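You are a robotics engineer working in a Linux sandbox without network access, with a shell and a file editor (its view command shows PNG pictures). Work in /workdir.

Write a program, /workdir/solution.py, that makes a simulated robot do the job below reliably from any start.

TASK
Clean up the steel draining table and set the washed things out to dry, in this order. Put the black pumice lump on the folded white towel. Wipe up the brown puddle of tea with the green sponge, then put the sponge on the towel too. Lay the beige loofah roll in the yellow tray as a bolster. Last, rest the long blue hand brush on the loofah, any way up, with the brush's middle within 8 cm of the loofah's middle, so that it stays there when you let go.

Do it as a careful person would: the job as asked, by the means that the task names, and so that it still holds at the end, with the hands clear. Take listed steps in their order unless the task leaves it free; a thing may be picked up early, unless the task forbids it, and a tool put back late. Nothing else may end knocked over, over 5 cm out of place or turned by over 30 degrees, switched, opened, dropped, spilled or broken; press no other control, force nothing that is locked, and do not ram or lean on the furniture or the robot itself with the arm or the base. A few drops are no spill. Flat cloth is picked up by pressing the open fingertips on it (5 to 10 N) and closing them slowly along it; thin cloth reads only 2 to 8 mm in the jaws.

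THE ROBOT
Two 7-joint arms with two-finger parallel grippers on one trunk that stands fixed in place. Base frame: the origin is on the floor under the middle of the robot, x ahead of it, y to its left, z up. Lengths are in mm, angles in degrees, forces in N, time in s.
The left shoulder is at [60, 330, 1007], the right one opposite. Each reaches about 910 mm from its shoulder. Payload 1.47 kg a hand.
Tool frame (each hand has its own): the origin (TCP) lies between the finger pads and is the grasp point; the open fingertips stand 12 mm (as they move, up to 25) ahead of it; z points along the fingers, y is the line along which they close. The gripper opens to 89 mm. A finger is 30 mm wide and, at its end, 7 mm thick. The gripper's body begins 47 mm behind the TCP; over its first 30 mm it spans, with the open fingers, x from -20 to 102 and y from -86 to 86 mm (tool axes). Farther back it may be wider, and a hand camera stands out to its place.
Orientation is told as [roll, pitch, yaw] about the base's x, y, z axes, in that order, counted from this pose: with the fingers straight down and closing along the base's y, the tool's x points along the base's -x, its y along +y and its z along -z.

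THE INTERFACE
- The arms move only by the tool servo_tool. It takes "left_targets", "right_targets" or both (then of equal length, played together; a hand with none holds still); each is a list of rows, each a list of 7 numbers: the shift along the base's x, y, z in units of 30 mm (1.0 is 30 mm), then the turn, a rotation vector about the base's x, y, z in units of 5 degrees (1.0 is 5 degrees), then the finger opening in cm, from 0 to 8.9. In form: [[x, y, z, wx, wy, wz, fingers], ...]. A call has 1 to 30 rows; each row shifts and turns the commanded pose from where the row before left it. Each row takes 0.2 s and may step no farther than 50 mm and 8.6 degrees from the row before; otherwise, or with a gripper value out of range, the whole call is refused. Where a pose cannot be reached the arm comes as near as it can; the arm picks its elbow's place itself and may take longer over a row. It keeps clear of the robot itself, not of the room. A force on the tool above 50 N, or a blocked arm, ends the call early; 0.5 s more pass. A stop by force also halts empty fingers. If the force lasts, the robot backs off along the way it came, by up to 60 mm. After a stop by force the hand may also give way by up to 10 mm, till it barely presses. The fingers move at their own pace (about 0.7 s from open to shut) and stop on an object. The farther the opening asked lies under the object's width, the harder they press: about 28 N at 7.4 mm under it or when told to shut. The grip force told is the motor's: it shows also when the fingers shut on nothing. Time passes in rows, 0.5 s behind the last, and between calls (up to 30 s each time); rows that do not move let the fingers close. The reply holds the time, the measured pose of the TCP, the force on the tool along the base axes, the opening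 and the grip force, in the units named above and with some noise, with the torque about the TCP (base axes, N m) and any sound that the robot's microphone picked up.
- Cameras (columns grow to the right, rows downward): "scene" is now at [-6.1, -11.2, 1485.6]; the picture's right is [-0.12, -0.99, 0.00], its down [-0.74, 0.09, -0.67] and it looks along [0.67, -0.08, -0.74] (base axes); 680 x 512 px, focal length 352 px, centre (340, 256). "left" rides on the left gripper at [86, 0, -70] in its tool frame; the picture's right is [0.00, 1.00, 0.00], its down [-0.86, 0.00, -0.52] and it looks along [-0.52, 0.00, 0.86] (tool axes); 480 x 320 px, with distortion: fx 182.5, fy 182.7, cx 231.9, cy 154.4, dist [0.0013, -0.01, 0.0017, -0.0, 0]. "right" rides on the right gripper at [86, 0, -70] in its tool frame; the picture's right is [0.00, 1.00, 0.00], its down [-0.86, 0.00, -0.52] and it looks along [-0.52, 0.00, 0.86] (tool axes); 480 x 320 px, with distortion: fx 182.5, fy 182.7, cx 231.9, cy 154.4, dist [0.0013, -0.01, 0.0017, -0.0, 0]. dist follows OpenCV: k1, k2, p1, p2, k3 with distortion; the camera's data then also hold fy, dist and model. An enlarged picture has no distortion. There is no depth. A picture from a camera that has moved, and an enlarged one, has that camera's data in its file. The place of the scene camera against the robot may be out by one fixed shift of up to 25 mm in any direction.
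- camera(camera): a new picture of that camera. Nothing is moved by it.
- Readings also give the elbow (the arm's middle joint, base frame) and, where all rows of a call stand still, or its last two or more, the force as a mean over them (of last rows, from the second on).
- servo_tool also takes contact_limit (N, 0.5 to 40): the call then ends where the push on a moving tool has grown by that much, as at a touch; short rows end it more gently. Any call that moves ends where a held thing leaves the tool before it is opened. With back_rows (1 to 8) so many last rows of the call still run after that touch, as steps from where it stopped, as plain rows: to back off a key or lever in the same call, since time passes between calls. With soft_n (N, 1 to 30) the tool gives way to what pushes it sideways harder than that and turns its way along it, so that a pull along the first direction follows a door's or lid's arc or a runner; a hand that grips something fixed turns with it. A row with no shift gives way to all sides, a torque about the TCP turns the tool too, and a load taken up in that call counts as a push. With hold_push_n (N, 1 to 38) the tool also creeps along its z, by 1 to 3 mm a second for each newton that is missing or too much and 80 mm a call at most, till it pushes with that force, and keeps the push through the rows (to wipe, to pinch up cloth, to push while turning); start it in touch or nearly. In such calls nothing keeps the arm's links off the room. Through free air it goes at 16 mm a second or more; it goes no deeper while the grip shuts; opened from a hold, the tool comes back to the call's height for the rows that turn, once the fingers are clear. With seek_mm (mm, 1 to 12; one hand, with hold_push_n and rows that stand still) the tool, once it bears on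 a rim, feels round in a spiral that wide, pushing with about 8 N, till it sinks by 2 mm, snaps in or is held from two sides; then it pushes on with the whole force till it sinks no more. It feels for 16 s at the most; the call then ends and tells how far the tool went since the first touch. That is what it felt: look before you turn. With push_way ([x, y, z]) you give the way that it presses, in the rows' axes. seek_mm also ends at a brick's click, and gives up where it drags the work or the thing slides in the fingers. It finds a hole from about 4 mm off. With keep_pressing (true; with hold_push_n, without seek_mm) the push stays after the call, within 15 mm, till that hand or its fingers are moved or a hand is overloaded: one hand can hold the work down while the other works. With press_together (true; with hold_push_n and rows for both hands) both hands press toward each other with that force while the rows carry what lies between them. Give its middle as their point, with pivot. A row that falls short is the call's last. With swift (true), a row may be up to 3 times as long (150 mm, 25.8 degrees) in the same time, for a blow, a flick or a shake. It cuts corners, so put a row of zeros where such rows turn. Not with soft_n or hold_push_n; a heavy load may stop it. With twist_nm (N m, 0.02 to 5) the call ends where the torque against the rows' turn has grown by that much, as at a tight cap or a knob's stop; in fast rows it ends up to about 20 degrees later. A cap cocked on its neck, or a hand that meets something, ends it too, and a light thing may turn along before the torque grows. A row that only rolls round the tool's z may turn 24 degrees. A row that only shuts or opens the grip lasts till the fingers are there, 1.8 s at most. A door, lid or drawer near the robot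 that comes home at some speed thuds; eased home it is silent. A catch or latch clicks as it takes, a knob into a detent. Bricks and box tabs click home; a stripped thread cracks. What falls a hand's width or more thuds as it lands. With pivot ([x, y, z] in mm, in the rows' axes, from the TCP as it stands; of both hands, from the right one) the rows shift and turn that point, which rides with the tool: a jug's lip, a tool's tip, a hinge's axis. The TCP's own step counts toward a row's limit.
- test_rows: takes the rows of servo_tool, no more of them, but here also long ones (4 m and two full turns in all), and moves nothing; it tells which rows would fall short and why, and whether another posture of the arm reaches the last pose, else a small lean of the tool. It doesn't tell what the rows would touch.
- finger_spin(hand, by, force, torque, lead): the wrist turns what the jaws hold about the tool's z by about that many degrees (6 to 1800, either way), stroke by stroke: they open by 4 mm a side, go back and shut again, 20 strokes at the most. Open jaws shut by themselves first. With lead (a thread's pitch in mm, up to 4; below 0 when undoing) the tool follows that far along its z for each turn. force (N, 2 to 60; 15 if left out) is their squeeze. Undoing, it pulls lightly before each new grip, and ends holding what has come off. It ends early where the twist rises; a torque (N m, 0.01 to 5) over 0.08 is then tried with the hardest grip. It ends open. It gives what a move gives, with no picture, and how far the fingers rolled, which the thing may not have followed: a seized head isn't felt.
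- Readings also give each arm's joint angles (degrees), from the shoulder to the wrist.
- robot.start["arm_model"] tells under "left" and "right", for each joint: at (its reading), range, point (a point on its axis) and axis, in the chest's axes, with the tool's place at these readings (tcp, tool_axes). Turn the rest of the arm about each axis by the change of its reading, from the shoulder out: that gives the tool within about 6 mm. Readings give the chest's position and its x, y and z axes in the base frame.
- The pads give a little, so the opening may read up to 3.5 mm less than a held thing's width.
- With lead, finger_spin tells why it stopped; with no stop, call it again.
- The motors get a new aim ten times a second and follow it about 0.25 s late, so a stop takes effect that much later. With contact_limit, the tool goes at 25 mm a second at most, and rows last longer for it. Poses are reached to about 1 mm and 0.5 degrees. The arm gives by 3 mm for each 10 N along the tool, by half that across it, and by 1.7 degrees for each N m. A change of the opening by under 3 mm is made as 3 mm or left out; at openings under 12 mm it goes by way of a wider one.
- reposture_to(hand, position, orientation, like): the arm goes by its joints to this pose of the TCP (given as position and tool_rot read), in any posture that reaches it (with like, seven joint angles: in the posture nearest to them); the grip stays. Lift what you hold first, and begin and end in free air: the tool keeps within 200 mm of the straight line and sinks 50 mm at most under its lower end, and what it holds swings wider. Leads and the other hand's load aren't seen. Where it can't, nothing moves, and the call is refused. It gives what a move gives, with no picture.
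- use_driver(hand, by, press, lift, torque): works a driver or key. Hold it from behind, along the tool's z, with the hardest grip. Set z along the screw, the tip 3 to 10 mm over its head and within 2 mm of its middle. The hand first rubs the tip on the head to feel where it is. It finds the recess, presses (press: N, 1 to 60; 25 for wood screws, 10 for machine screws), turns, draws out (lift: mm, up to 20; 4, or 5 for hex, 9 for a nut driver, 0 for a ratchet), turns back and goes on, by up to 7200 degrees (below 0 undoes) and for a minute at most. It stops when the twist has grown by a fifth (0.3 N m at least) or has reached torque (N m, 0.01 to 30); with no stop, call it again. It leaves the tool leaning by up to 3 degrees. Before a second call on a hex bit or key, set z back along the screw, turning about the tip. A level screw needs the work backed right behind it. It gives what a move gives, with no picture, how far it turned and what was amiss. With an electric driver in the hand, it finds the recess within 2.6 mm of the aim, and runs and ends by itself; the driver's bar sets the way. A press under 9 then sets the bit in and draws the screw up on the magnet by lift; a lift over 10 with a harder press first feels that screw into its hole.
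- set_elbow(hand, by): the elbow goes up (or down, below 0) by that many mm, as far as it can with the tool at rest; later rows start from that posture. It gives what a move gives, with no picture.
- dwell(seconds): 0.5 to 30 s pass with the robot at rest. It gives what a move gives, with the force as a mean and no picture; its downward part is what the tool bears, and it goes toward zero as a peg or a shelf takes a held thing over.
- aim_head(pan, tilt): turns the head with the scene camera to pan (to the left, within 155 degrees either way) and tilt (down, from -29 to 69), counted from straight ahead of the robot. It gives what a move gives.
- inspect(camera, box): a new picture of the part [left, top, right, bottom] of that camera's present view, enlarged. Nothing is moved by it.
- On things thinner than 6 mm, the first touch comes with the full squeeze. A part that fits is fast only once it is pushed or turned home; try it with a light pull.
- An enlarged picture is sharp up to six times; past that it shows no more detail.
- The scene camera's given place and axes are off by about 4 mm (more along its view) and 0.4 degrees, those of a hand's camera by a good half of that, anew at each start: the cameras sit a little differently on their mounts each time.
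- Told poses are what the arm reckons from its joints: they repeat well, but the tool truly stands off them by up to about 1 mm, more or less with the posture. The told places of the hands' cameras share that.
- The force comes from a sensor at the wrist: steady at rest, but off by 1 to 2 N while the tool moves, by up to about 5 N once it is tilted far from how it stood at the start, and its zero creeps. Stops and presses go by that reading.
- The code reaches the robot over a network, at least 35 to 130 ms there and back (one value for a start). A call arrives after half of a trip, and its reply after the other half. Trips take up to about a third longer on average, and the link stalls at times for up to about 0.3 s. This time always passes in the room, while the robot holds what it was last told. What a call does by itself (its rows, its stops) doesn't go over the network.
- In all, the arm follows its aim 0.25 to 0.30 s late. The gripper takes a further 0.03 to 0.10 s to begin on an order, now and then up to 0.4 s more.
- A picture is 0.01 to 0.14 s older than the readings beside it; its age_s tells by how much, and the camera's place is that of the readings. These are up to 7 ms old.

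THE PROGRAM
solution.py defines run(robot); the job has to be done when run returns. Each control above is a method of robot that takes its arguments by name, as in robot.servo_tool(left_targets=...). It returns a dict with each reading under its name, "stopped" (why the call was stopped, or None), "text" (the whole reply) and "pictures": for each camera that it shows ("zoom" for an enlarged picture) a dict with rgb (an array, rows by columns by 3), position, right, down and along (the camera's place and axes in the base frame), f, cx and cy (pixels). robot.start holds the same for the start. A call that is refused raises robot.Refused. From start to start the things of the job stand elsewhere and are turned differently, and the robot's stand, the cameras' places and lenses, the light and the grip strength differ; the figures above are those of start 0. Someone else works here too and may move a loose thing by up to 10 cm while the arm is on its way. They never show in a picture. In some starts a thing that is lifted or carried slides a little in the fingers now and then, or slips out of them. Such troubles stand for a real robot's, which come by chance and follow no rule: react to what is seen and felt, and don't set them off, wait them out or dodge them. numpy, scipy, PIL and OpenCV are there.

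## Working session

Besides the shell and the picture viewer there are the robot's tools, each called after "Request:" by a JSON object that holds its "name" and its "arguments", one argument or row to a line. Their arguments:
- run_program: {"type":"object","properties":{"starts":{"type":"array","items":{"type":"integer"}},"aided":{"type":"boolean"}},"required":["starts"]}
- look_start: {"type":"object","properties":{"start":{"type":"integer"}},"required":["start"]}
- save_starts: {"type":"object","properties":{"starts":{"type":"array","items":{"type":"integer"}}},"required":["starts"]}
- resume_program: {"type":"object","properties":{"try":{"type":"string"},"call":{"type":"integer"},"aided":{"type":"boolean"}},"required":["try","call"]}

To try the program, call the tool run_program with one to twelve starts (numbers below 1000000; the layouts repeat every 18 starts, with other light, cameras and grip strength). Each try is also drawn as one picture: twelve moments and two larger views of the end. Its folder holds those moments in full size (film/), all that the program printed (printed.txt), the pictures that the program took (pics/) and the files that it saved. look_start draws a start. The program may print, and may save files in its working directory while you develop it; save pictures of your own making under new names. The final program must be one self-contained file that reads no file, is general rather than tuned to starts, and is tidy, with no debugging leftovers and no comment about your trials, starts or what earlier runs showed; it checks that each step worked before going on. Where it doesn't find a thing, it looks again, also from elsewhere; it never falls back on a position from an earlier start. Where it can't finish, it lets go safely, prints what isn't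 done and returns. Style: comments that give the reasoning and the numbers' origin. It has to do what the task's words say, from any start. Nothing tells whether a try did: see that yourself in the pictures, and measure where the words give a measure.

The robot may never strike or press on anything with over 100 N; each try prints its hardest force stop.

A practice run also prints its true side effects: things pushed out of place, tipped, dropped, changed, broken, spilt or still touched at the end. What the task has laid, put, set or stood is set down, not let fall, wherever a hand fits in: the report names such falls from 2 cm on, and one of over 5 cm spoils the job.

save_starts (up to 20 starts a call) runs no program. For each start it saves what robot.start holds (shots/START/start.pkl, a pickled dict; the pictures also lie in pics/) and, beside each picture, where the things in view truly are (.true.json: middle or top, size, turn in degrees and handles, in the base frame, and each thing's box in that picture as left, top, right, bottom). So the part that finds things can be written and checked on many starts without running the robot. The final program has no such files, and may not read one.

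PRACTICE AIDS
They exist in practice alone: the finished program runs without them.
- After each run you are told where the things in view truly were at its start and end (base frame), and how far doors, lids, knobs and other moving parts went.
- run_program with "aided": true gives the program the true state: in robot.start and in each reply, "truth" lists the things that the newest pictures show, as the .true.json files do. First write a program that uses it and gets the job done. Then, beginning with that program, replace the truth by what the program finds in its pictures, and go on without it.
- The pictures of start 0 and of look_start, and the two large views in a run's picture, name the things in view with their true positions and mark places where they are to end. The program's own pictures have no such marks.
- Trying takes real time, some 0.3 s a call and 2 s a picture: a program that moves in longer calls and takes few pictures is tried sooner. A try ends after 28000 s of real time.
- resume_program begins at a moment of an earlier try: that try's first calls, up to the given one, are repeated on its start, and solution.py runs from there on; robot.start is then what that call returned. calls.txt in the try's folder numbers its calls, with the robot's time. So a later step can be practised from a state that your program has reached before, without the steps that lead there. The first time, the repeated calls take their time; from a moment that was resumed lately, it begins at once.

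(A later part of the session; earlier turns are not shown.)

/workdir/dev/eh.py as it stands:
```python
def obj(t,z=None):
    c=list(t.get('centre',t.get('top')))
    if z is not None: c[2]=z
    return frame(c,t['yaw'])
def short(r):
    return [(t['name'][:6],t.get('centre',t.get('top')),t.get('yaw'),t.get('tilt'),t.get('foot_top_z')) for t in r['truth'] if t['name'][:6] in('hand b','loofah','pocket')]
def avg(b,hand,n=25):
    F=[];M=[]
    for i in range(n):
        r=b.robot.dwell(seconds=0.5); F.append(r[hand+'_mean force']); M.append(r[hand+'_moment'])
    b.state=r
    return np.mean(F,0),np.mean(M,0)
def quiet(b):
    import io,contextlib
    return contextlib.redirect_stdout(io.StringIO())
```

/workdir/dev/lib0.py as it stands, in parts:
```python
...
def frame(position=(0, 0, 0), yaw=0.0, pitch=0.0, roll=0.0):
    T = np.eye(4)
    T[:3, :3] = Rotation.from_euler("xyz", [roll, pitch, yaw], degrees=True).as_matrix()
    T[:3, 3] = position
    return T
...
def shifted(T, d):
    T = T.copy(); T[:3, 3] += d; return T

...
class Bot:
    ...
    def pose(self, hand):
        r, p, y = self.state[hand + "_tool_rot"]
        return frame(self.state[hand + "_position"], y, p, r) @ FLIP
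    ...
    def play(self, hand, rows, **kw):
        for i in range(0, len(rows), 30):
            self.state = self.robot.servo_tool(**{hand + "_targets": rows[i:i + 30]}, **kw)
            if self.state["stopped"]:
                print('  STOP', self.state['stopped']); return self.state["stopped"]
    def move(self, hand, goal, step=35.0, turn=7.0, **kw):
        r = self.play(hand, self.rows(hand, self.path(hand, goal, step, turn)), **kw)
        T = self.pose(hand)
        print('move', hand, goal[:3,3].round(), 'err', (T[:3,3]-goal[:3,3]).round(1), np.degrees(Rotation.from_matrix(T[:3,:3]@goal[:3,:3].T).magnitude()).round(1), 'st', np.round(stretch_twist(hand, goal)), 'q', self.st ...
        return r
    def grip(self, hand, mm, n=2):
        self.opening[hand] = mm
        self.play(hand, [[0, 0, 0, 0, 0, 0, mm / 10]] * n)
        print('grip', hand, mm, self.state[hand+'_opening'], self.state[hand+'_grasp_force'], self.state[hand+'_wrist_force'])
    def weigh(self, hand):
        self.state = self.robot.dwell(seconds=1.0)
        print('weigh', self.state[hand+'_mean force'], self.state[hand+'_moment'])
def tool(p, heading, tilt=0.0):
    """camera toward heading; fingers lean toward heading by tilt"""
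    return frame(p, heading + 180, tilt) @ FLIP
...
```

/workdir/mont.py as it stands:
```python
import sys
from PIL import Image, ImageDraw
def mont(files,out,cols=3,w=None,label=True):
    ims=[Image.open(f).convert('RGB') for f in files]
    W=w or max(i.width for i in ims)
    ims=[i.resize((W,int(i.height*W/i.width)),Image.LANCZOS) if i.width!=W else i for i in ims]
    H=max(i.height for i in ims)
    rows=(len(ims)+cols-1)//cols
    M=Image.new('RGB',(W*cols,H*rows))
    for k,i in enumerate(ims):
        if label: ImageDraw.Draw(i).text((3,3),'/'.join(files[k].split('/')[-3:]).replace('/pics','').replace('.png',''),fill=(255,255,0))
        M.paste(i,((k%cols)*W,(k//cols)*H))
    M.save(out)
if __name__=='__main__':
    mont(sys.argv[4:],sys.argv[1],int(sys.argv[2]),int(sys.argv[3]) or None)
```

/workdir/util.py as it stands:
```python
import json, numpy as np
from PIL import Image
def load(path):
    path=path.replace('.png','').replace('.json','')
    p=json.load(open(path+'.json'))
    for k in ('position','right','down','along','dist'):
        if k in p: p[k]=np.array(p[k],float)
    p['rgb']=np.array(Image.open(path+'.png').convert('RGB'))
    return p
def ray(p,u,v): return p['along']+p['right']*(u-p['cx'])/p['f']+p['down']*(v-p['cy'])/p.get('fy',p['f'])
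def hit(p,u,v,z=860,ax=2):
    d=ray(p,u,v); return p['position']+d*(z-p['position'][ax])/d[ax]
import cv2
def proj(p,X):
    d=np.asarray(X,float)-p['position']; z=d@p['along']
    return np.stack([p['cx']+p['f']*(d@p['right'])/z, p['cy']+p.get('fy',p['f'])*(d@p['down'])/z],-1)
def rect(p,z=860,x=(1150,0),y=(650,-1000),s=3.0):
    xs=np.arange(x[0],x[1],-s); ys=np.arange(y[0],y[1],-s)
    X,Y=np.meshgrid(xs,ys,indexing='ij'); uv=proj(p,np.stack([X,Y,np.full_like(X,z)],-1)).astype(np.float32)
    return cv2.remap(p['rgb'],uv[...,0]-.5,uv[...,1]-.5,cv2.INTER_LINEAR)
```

Request:
{"name": "resume_program", "arguments": {
  "try": "018_start13",
  "call": 38,
  "aided": true
}}

```text
start 13: the program ran to its end; ended at 108 s after 24 calls; force stops 0; side effects: none; picture: runs/028_start13/film.png
truly, at the start (base frame, mm): pumice lump middle [444.0, 289.0, 874.0], turned -61.0 degrees; folded hand towel middle [570.0, -250.0, 887.0], turned 180.0 degrees; sponge middle [500.0, -70.0, 876.0]; loofah middle [664.0, 321.0, 891.0], turned 77.0 degrees; pocket finds tray inside top [660.0, 80.0, 864.0], turned -90.0 degrees; hand brush middle [781.0, -70.0, 899.0], turned 180.0 degrees; dosing cup middle [516.0, 300.0, 888.0], turned 180.0 degrees; pocket finds tray middle [660.0, 80.0, 880.0], turned -90.0 degrees
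truly, at the end (base frame, mm): pumice lump middle [444.0, 289.0, 874.0], turned -61.0 degrees; folded hand towel middle [570.0, -250.0, 887.0], turned 180.0 degrees; sponge middle [500.0, -70.0, 876.0]; loofah middle [696.0, 85.0, 895.0], turned 91.0 degrees; pocket finds tray inside top [660.0, 80.0, 864.0], turned -90.0 degrees; hand brush middle [697.0, 64.0, 954.0], turned 90.0 degrees; pocket finds tray middle [660.0, 80.0, 880.0], turned -90.0 degrees; sensor soap dispenser power button middle [802.0, 280.0, 955.0], slid to -0.0 (shut 0.0, open 3.0); sensor soap dispenser pump rod middle [836.0, 280.0, 1026.0], slid to -0.0 (shut 0.0, open 13.0); sensor soap dispenser middle [811.0, 280.0, 938.0], turned -90.0 degrees; laundry soap middle [846.0, 40.0, 878.0], turned -90.0 degrees; dosing cup middle [516.0, 300.0, 888.0], turned 180.0 degrees
truly, parts that move: sensor soap dispenser pump rod slides from 0 (shut) to 13 (open) mm: -0 at the start, -0 to -0 on the way, -0 at the end; sensor soap dispenser power button slides from 0 (shut) to 3 (open) mm: -0 at the start, -0 to -0 on the way, -0 at the end
[[-1. -0. -0.]
 [ 0. -0. -1.]
 [ 0. -1.  0.]]
move right [ 610.  -30. 1068.] err [ 0.   0.1 -0.4] 0.1 st [552. -29.] q [23.5, 16.0, 10.2, 86.1, -15.4, 62.0, 38.4] F [-1.2, 0.4, -2.1] open 36.0 27.5
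move right [ 570.  -13. 1070.] err [ 0.  -0.  -0.3] 0.3 st [375. -10.] q [4.6, 5.9, 11.0, 125.3, 114.4, 63.2, -47.5] F [-3.6, -1.5, -1.6] open 36.0 28.5
[[696, 87, 895, 91, 18], [598, 10, 1071, 178, 90]]
move left [ 497.   97. 1070.] err [ 0.8  0.  -0.4] 0.2 st [288.  11.] q [100.6, -79.5, -73.0, 147.7, 44.7, 0.0, -24.6] F [2.3, 1.8, -2.3] open 69.6 0.0
[[696, 87, 895, 91, 18], [598, 10, 1071, 178, 90]]
move left [ 528.   12. 1070.] err [-0.6  0.1 -0.5] 0.1 st [336.  11.] q [122.8, -84.7, -74.8, 138.0, 41.1, -13.8, -26.7] F [1.0, 5.0, -2.0] open 69.6 0.0
grip left 20 36.0 27.7 [1.3, 4.8, -0.3]
grip right 70 70.4 0.0 [-3.6, -1.4, 0.9]
[[696, 87, 895, 91, 18], [599, 6, 1068, 178, 90]]
move right [ 543.  -88. 1070.] err [ 0.2  0.2 -0.3] 0.3 st [333. -10.] q [-1.0, -1.3, 5.7, 134.3, 107.5, 72.3, -46.0] F [-3.6, -1.1, 0.8] open 70.4 0.1
move right [ 330. -380. 1080.] err [-0.5  0.6  0. ] 0.3 st [377.   0.] q [-25.1, -40.6, 9.6, 132.4, 6.3, 87.9, -7.6] F [0.2, -0.3, 0.2] open 70.4 0.1
move left [ 528.  120. 1047.] err [-0.6  0.7  0.3] 0.3 st [442.  25.] q [55.3, -7.7, -26.3, 117.0, -16.2, 53.4, 36.7] F [-0.3, 0.6, 0.0] open 36.0 28.4
[[696, 87, 895, 91, 18], [599, 121, 1042, -180, 178]]
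move left [ 695.  124. 1004.] err [-0.6 -0.1  0.3] 0.3 st [612. -72.] q [22.7, 38.8, -19.8, 60.5, 32.4, 81.0, -86.3] F [0.5, 0.7, -0.6] open 36.0 28.1
[[696, 87, 895, 91, 18], [697, 52, 999, 91, 178]]
move left [695. 124. 966.] err [-0.1 -0.2  0.5] 0.5 st [599. -73.] q [23.3, 39.0, -19.0, 66.0, 32.5, 75.8, -88.9] F [0.4, 0.3, -0.6] open 36.0 27.7
  STOP stopped in row 11 (left hand): the force on the tool changed by as much as was asked; the commanded pose now lies on the row's line, as far along as the tool got
move left [695. 124. 946.] err [ 0.2 -0.3 11.3] 0.9 st [593. -74.] q [22.9, 38.9, -18.4, 67.9, 33.5, 74.0, -89.8] F [0.2, 0.3, 0.2] open 36.0 27.9
[[696, 85, 895, 91, 19], [697, 52, 954, 91, 179]]
grip left 56 55.6 0.1 [0.7, 0.5, -0.5]
[[696, 85, 895, 91, 18], [697, 64, 954, 90, 173]]
move left [ 695.  152. 1032.] err [-0.3 -0.2 -0.7] 0.1 st [617. -74.] q [19.0, 37.2, -18.4, 58.4, 31.4, 84.4, -87.5] F [0.6, 0.3, -0.6] open 55.6 0.1
[[696, 85, 895, 91, 18], [697, 64, 954, 90, 173]]
```

View /workdir/runs/028_start13/film.png

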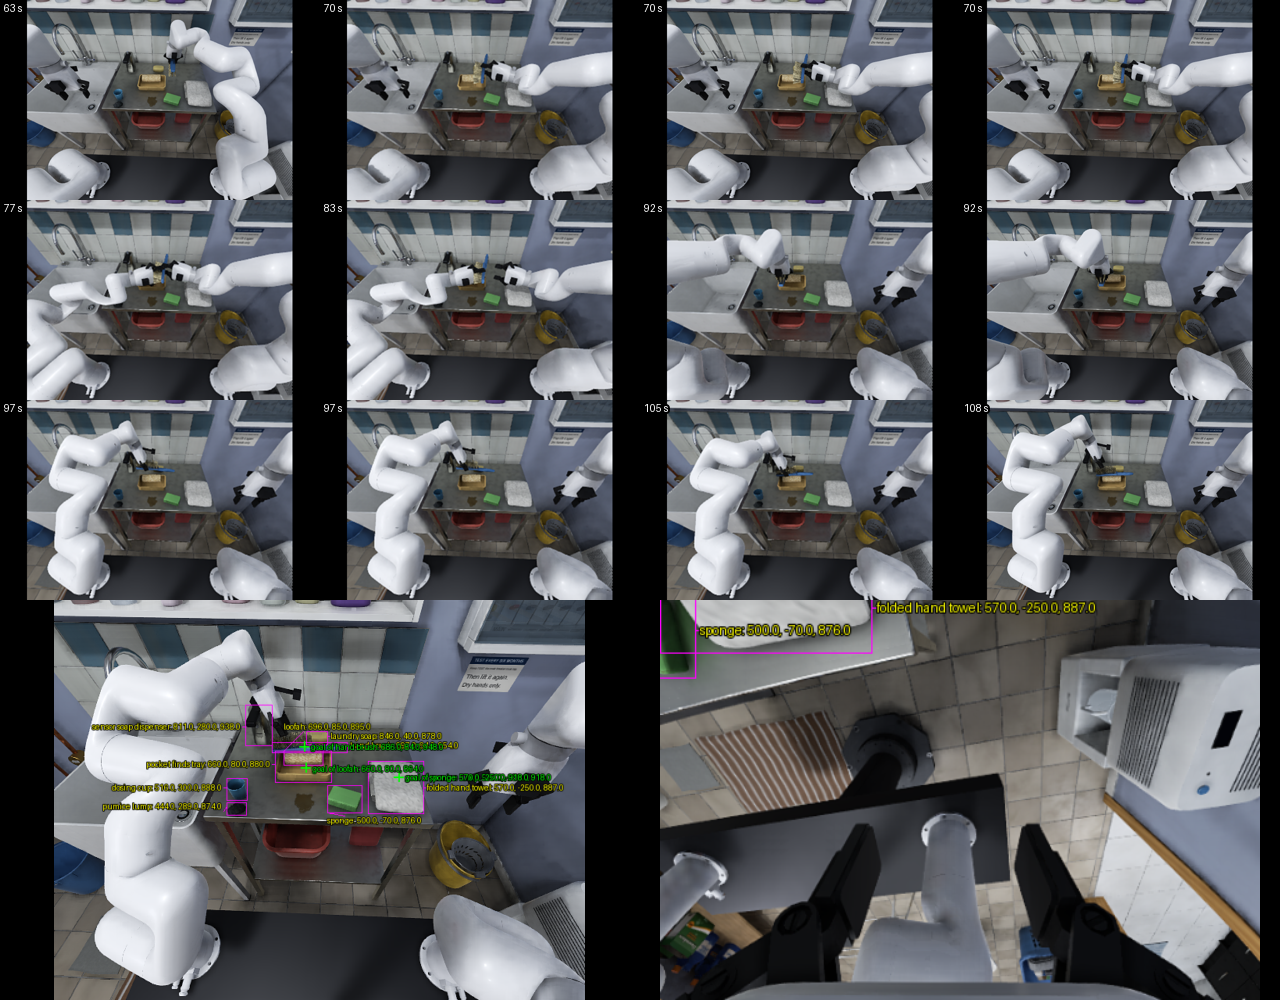

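```bash
cd /workdir && ls runs/028_start13/pics/*.png
```

```text
runs/028_start13/pics/052_right.png
runs/028_start13/pics/056_scene.png
runs/028_start13/pics/058_left.png
runs/028_start13/pics/061_zoom.png
runs/028_start13/pics/064_left.png
runs/028_start13/pics/070_left.png
runs/028_start13/pics/071_scene.png
runs/028_start13/pics/074_left.png
runs/028_start13/pics/077_left.png
runs/028_start13/pics/080_left.png
runs/028_start13/pics/082_left.png
```

```bash
cd /workdir && python3 -c "
from PIL import Image
im=Image.open('runs/028_start13/film.png').crop((230,680,530,830)).resize((1200,600),Image.LANCZOS); im.save('v/a.png')"; python3 mont.py v/b.png 3 480 runs/028_start13/pics/{058_left,061_zoom,064_left,074_left,080_left,082_left}.png
```

```text
(no output)
```

View /workdir/v/a.png

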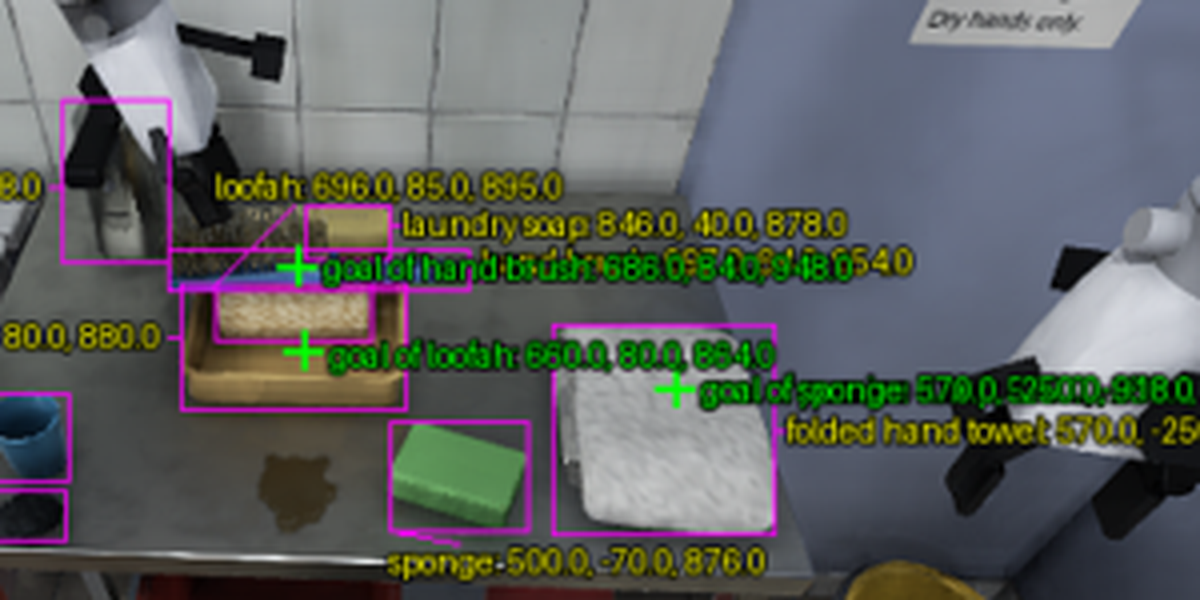

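View /workdir/v/b.png

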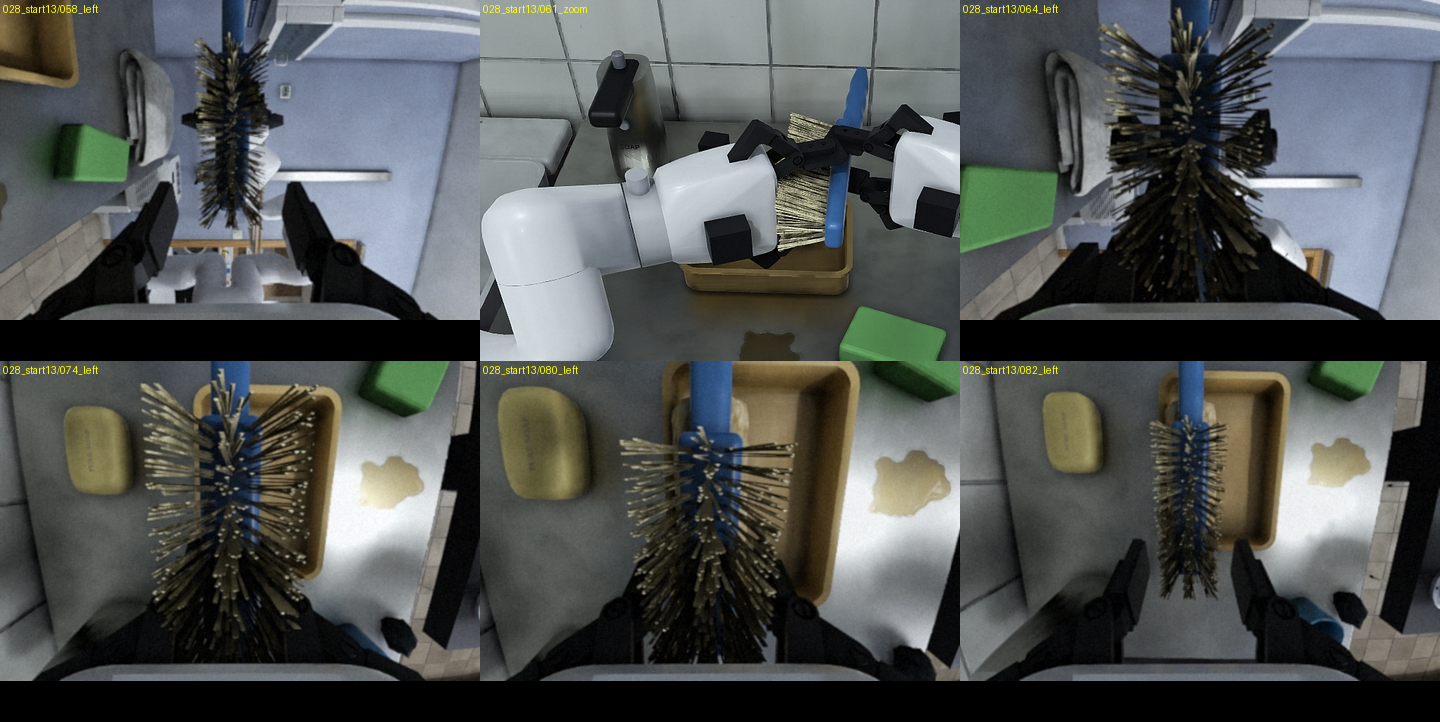

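```bash
cd /workdir && cat > dev/e17.py <<'EOF'
def run(robot):
    b=Bot(robot)
    f=lambda r,n:[t for t in r['truth'] if t['name'].startswith(n)]
    with quiet(b):
        b.move('right',tool((330,-380,1080),-10)); b.move('left',tool((330,400,1080),10))
    robot.inspect(camera='scene',box=[230,200,430,330])
    S=frame((500,-70,860),70-180+180)
    P=tool((500,-70,860+32),70)
    b.move('right',shifted(P,(0,0,100))); robot.camera(camera='right')
    b.move('right',P)
    for w in (60,54,48,42):
        b.grip('right',w,1)
    b.move('right',shifted(P,(0,0,40))); b.weigh('right'); print(f(robot.camera(camera='right'),'sponge'))
    Q=tool((497,-10,892),0)
    b.move('right',shifted(Q,(0,0,20))); b.weigh('right')
    for z in (0,-2,-4,-6,-8):
        b.move('right',shifted(Q,(0,0,z)))
    b.play('right',[[0,10/30,0,0,0,0,4.2]]*15,hold_push_n=6); print(b.state['text'])
    b.move('right',shifted(b.pose('right'),(0,0,50)))
    b.move('right',tool((500,-150,1000),0)); r=robot.camera(camera='right'); print(r['truth'])
    robot.inspect(camera='scene',box=[230,200,430,330])
    print(robot.test_rows(right_targets=[[20,0,0,0,0,0,4.2]]))
EOF
cat dev/lib0.py dev/eh.py dev/e17.py > solution.py
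```

```text
(no output)
```

Request:
{"name": "run_program", "arguments": {
  "starts": [13],
  "aided": true
}}

```text
start 13: the program ran to its end; ended at 49 s after 28 calls; force stops 0; side effects: green sponge is still touched; picture: runs/029_start13/film.png
truly, at the start (base frame, mm): pumice lump middle [444.0, 289.0, 874.0], turned -61.0 degrees; folded hand towel middle [570.0, -250.0, 887.0], turned 180.0 degrees; sponge middle [500.0, -70.0, 876.0]; loofah middle [664.0, 321.0, 891.0], turned 77.0 degrees; pocket finds tray inside top [660.0, 80.0, 864.0], turned -90.0 degrees; hand brush middle [781.0, -70.0, 899.0], turned 180.0 degrees; dosing cup middle [516.0, 300.0, 888.0], turned 180.0 degrees; pocket finds tray middle [660.0, 80.0, 880.0], turned -90.0 degrees
truly, at the end (base frame, mm): pumice lump middle [444.0, 289.0, 874.0], turned -61.0 degrees; folded hand towel middle [570.0, -250.0, 887.0], turned 180.0 degrees; sponge middle [500.0, -151.0, 975.0]; loofah middle [664.0, 321.0, 891.0], turned 77.0 degrees; pocket finds tray inside top [660.0, 80.0, 864.0], turned -90.0 degrees; hand brush middle [781.0, -70.0, 899.0], turned 180.0 degrees; dosing cup middle [516.0, 300.0, 888.0], turned 180.0 degrees; pocket finds tray middle [660.0, 80.0, 880.0], turned -90.0 degrees; laundry soap middle [846.0, 40.0, 878.0], turned -90.0 degrees
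truly, parts that move: sensor soap dispenser power button slides from 0 (shut) to 3 (open) mm: -0 at the start, -0 to -0 on the way, -0 at the end; sensor soap dispenser pump rod slides from 0 (shut) to 13 (open) mm: -0 at the start, -0 to -0 on the way, -0 at the end
e': [664.0, 321.0, 891.0], 'size': [151.0, 61.0, 61.0], 'yaw': 77.0, 'tilt': 0, 'foot_top_z': [860.0, 921.0]}, {'name': 'pocket finds tray inside', 'top': [660.0, 80.0, 864.0], 'size': [176.0, 116.0], 'yaw': -90.0}, {'name': 'hand brush', 'centre': [781.0, -70.0, 899.0], 'size': [284.0, 36.0, 78.0], 'yaw': 180.0, 'tilt': 0, 'foot_top_z': [860.0, 938.0], 'handles': [[865.0, -70.0, 923.0]]}, {'name': 'dosing cup', 'centre': [516.0, 300.0, 888.0], 'size': [60.0, 57.0, 55.0], 'yaw': 180.0, 'tilt': 0, 'foot_top_z': [860.0, 915.0]}, {'name': 'pocket finds tray', 'centre': [660.0, 80.0, 880.0], 'size': [200.0, 140.0, 40.0], 'yaw': -90.0, 'tilt': 0, 'foot_top_z': [860.0, 900.0]}, {'name': 'laundry soap', 'centre': [846.0, 40.0, 878.0], 'size': [95.0, 59.0, 36.0], 'yaw': -90.0, 'tilt': 0, 'foot_top_z': [860.0, 896.0]}]
{'stopped': None, 'text': 'right hand would fall short: row 1 (row 1: the arm is stretched; short by 385.0 mm and 0.0 degrees; no clear posture reaches the last pose from here)', 'right hand would fall short': 'row 1 (row 1: the arm is stretched; short by 385.0 mm and 0.0 degrees; no clear posture reaches the last pose from here)', 'truth': [{'name': 'pumice lump', 'centre': [444.0, 289.0, 874.0], 'size': [40.0, 40.0, 28.0], 'yaw': -61.0, 'tilt': 0, 'foot_top_z': [860.0, 888.0]}, {'name': 'folded hand towel', 'centre': [570.0, -250.0, 887.0], 'size': [238.0, 176.0, 55.0], 'yaw': 180.0, 'tilt': 0, 'foot_top_z': [850.0, 923.0]}, {'name': 'sponge', 'centre': [500.0, -151.0, 975.0], 'corners': [[452.0, -185.0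, 973.0], [548.0, -185.0, 963.0], [549.0, -117.0, 978.0], [453.0, -117.0, 963.0]], 'top_z': 993.0}, {'name': 'loofah', 'centre': [664.0, 321.0, 891.0], 'size': [151.0, 61.0, 61.0], 'yaw': 77.0, 'tilt': 0, 'foot_top_z': [860.0, 921.0]}, {'name': 'pocket finds tray inside', 'top': [660.0, 80.0, 864.0], 'size': [176.0, 116.0], 'yaw': -90.0}, {'name': 'hand brush', 'centre': [781.0, -70.0, 899.0], 'size': [284.0, 36.0, 78.0], 'yaw': 180.0, 'tilt': 0, 'foot_top_z': [860.0, 938.0], 'handles': [[865.0, -70.0, 923.0]]}, {'name': 'dosing cup', 'centre': [516.0, 300.0, 888.0], 'size': [60.0, 57.0, 55.0], 'yaw': 180.0, 'tilt': 0, 'foot_top_z': [860.0, 915.0]}, {'name': 'pocket finds tray', 'centre': [660.0, 80.0, 880.0], 'size': [200.0, 140.0, 40.0], 'yaw': -90.0, 'tilt': 0, 'foot_top_z': [860.0, 900.0]}, {'name': 'laundry soap', 'centre': [846.0, 40.0, 878.0], 'size': [95.0, 59.0, 36.0], 'yaw': -90.0, 'tilt': 0, 'foot_top_z': [860.0, 896.0]}], 'pictures': {}}
```

```bash
cd /workdir; cut -c1-420 runs/029_start13/printed.txt | head -24; python3 mont.py v/b.png 2 600 runs/029_start13/pics/*.png
```

```text
move right [500. -70. 992.] err [-0.5  0.2  0.5] 0.4 st [493.  39.] q [22.7, 6.9, 8.3, 104.5, -0.9, 68.4, -38.3] F [-0.1, 0.1, 0.2] open 88.8 0.0
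move right [500. -70. 892.] err [ 0.  -0.4  0.2] 0.1 st [455.  39.] q [22.5, 12.5, 8.4, 114.4, -2.1, 53.3, -38.0] F [-0.2, 0.0, 0.1] open 88.8 0.0
grip right 60 61.2 3.9 [-0.3, -0.2, 2.7]
grip right 54 55.6 5.8 [0.0, -0.3, 3.1]
grip right 48 50.0 7.2 [-0.5, 0.1, 3.9]
grip right 42 44.4 8.9 [-0.1, -0.3, 4.9]
move right [500. -70. 932.] err [-0.8 -0.4 -2.9] 0.2 st [468.  39.] q [22.5, 9.8, 8.7, 111.4, -1.9, 58.9, -38.0] F [0.0, -0.1, -0.1] open 44.0 6.9
weigh [-0.07, -0.08, -0.09] [0.02, 0.0, 0.0]
[{'name': 'sponge', 'centre': [500.0, -71.0, 904.0], 'corners': [[514.0, -128.0, 902.0], [547.0, -36.0, 907.0], [485.0, -13.0, 907.0], [452.0, -105.0, 906.0]], 'top_z': 921.0}]
move right [497. -10. 912.] err [ 0.3 -0.8  0.2] 0.3 st [490. -36.] q [32.0, 16.4, 4.5, 105.5, -1.5, 58.0, 37.0] F [-0.1, 0.0, 0.0] open 44.0 6.6
weigh [-0.28, -0.07, -0.04] [0.02, -0.06, 0.0]
move right [497. -10. 892.] err [0.6 1.4 4.3] 0.5 st [484. -36.] q [32.1, 17.5, 4.6, 106.7, -1.7, 55.4, 37.3] F [-0.7, -0.9, 5.2] open 44.4 9.1
move right [497. -10. 890.] err [0.5 0.5 2.2] 0.4 st [483. -36.] q [32.2, 17.8, 4.5, 107.0, -1.9, 55.0, 37.8] F [-0.3, 0.0, 8.9] open 44.8 9.9
move right [497. -10. 888.] err [ 0.3 -0.2  1.8] 0.3 st [483. -36.] q [31.9, 18.1, 4.6, 106.9, -1.5, 55.1, 36.9] F [-0.2, 0.0, 11.0] open 44.0 11.8
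move right [497. -10. 886.] err [1.  0.7 2.3] 0.2 st [482. -36.] q [32.1, 18.4, 4.5, 106.8, -1.7, 54.8, 37.6] F [-1.0, -0.7, 14.8] open 44.4 11.8
move right [497. -10. 884.] err [0.8 0.5 3.5] 0.3 st [482. -36.] q [32.0, 18.3, 4.5, 107.2, -1.7, 54.4, 37.6] F [-0.8, -0.7, 18.9] open 44.8 13.1
time_s: 44.2
left_position: [329.8, 400.7, 1079.1]
left_tool_rot: [0.1, -0.2, -170.1]
left_wrist_force: [-0.1, 0.2, 0.3]
left_moment: [-0.04, -0.01, 0.0]
left_opening: 88.8
left_grasp_force: 0.1
left_joint angles: [-7.9, -38.9, -4.7, 132.0, -2.8, 87.0, -1.4]
```

View /workdir/v/b.png

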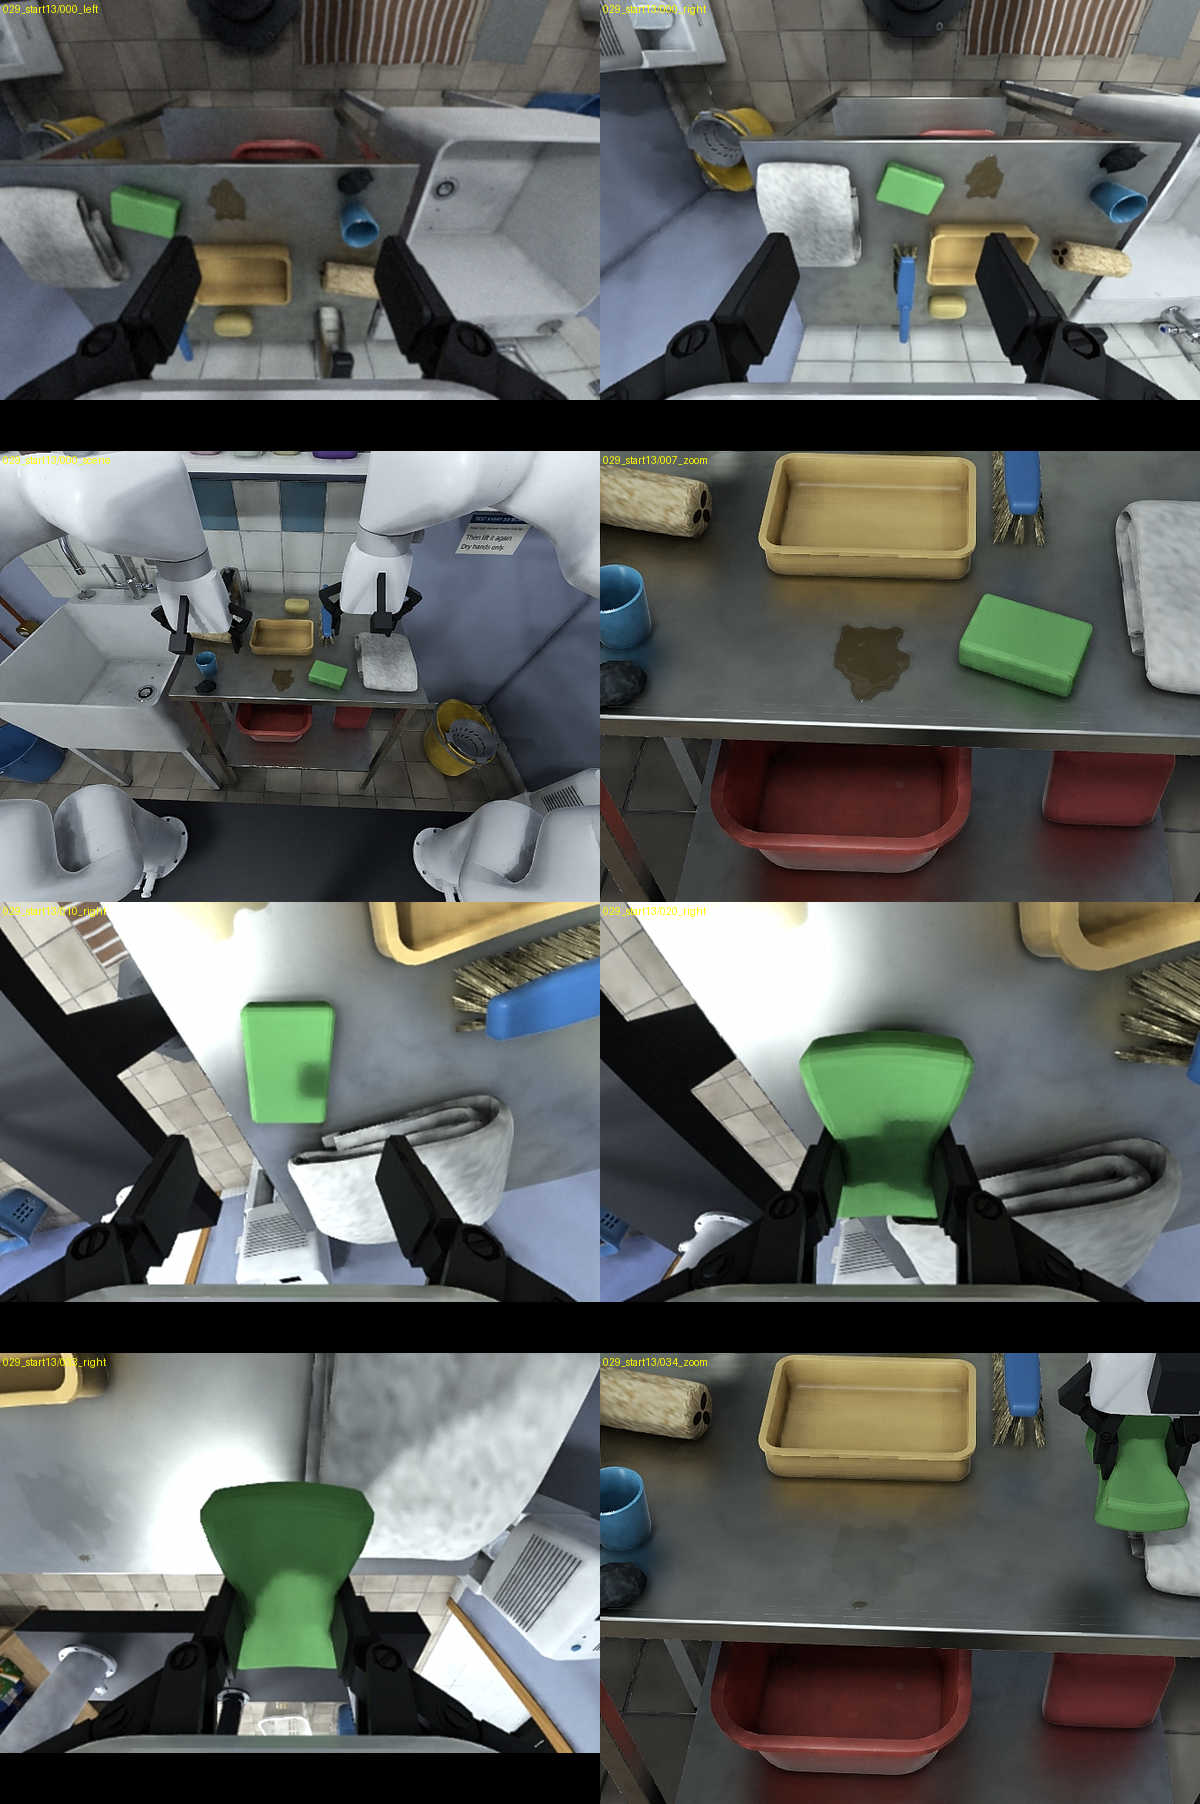

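```bash
cd /workdir && python3 - <<'EOF'
import pickle,json,numpy as np
from util import *
from scipy.optimize import least_squares
from scipy.spatial.transform import Rotation as R
for s in range(18):
    st=pickle.load(open(f'shots/{s}/start.pkl','rb'))
    p=load(f'shots/{s}/pics/000_scene'); T=json.load(open(f'shots/{s}/pics/000_scene.true.json'))['things']
    data=[]
    for t in T:
        if 'centre' in t and 'size' in t and 'box' in t and t['name'][:4] in('pumi','dosi','pock','hand','loof','laun'):
            c=np.array([[x,y,z] for x in(-.5,.5) for y in(-.5,.5) for z in(-.5,.5)])*t['size']
            data.append((R.from_euler('z',t['yaw'],degrees=True).apply(c)+t['centre'],np.array(t['box'])))
    def res(d):
        o=[]
        for c,b in data:
            uv=proj(p,c-d); o+=list((uv.min(0)+uv.max(0))/2-(b[:2]+b[2:])/2)
        return np.r_[o,d/30]
    r=least_squares(res,np.zeros(3),loss='soft_l1')
    print(s,np.round(st['left_position']),np.round(st['right_position']),st['head pan, tilt'],round(p['f']),p['position'].round(),'shift',r.x.round(),len(data),np.abs(r.fun).mean().round(1), np.round(st['left_elbow']),np.round(st['right_elbow']))
EOF
```

```text
0 [ 356.  600. 1126.] [ 348. -180. 1109.] [-6.7, 47.9] 352 [  -6.  -11. 1486.] shift [  4.   7. -13.] 3 0.9 [  43.  320. 1304.] [  35. -456. 1275.]
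1 [ 400.  231. 1107.] [ 387.  -60. 1204.] [5.6, 44.7] 336 [  -2.   10. 1491.] shift [ 10.   8. -13.] 5 1.3 [  16.  404. 1292.] [  82. -310. 1303.]
2 [ 359.  155. 1189.] [ 359. -155. 1168.] [-10.8, 42.1] 270 [-1.000e+00 -1.900e+01  1.496e+03] shift [15. -6. -7.] 4 1.0 [  33.  384. 1298.] [  47. -414. 1292.]
3 [ 349.  178. 1152.] [ 357. -162. 1131.] [3.9, 38.8] 283 [   4.    7. 1502.] shift [  8.  13. -13.] 5 0.9 [  18.  418. 1288.] [  33. -423. 1289.]
4 [ 361.  152. 1128.] [ 354. -167. 1116.] [8.1, 39.9] 272 [   2.   15. 1500.] shift [-3.  5.  7.] 3 1.3 [  50.  428. 1288.] [  41. -443. 1282.]
5 [ 360.  154. 1119.] [ 377. -106. 1112.] [-4.8, 42.5] 336 [   0.   -9. 1495.] shift [-40.  -7.  23.] 4 2.3 [  48.  432. 1286.] [  46. -368. 1302.]
6 [ 367.  135. 1110.] [ 374. -115. 1137.] [-8.7, 47.7] 254 [  -6.  -15. 1486.] shift [ 10.   2. -15.] 4 1.1 [  38.  398. 1296.] [  46. -372. 1301.]
7 [ 330.  211. 1176.] [ 384.  -76. 1190.] [10.2, 36.2] 262 [   5.   19. 1507.] shift [ 8. -3. -5.] 4 0.9 [  60.  488. 1259.] [  67. -321. 1304.]
8 [ 339.  196. 1140.] [ 375. -115. 1162.] [8.2, 44.6] 275 [  -3.   14. 1491.] shift [ 13. -10. -10.] 4 1.3 [  27.  458. 1273.] [  49. -365. 1302.]
9 [ 354.  167. 1147.] [ 363. -146. 1130.] [-6.9, 39.0] 340 [   3.  -13. 1501.] shift [ -5.  -2. -14.] 4 1.1 [  57.  447. 1281.] [  40. -409. 1293.]
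10 [ 344.  403. 1142.] [ 361. -394. 1113.] [-42.4, 45.8] 324 [ -29.  -67. 1489.] shift [11. 12. -7.] 5 0.5 [1.000e+00 5.480e+02 1.201e+03] [  -2. -196. 1265.]
11 [ 373.  120. 1194.] [ 359. -158. 1130.] [-8.0, 50.9] 300 [ -10.  -13. 1480.] shift [  4.  11. -15.] 5 0.8 [  55.  361. 1303.] [  27. -410. 1292.]
12 [ 348.  179. 1136.] [ 372. -122. 1186.] [-0.2, 46.8] 309 [  -4.   -0. 1487.] shift [ 15.   4. -21.] 4 0.8 [  40.  451. 1278.] [  49. -362. 1303.]
13 [ 348.  180. 1137.] [ 377. -105. 1163.] [2.5, 50.1] 294 [  -8.    4. 1482.] shift [ -2. -12.  -6.] 5 0.9 [   9.  417. 1287.] [  54. -358. 1303.]
14 [ 366.  139. 1144.] [ 376. -111. 1198.] [5.6, 40.0] 330 [   3.   10. 1499.] shift [  2.  10. -18.] 5 1.6 [  41.  397. 1296.] [  57. -349. 1304.]
15 [ 364.  143. 1178.] [ 360. -153. 1177.] [-2.9, 49.0] 322 [  -7.   -5. 1484.] shift [  9.  -1. -11.] 4 1.0 [  69.  416. 1292.] [  49. -408. 1294.]
16 [ 374.  115. 1166.] [ 351. -172. 1142.] [-14.2, 39.1] 317 [ 1.000e+00 -2.600e+01  1.501e+03] shift [ 10.   7. -14.] 4 0.7 [  44.  358. 1303.] [  43. -443. 1282.]
17 [ 318.  227. 1138.] [ 370. -127. 1213.] [3.5, 45.1] 334 [  -2.    6. 1490.] shift [ 1. -3. -9.] 4 1.7 [  14.  489. 1254.] [  58. -362. 1303.]
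```

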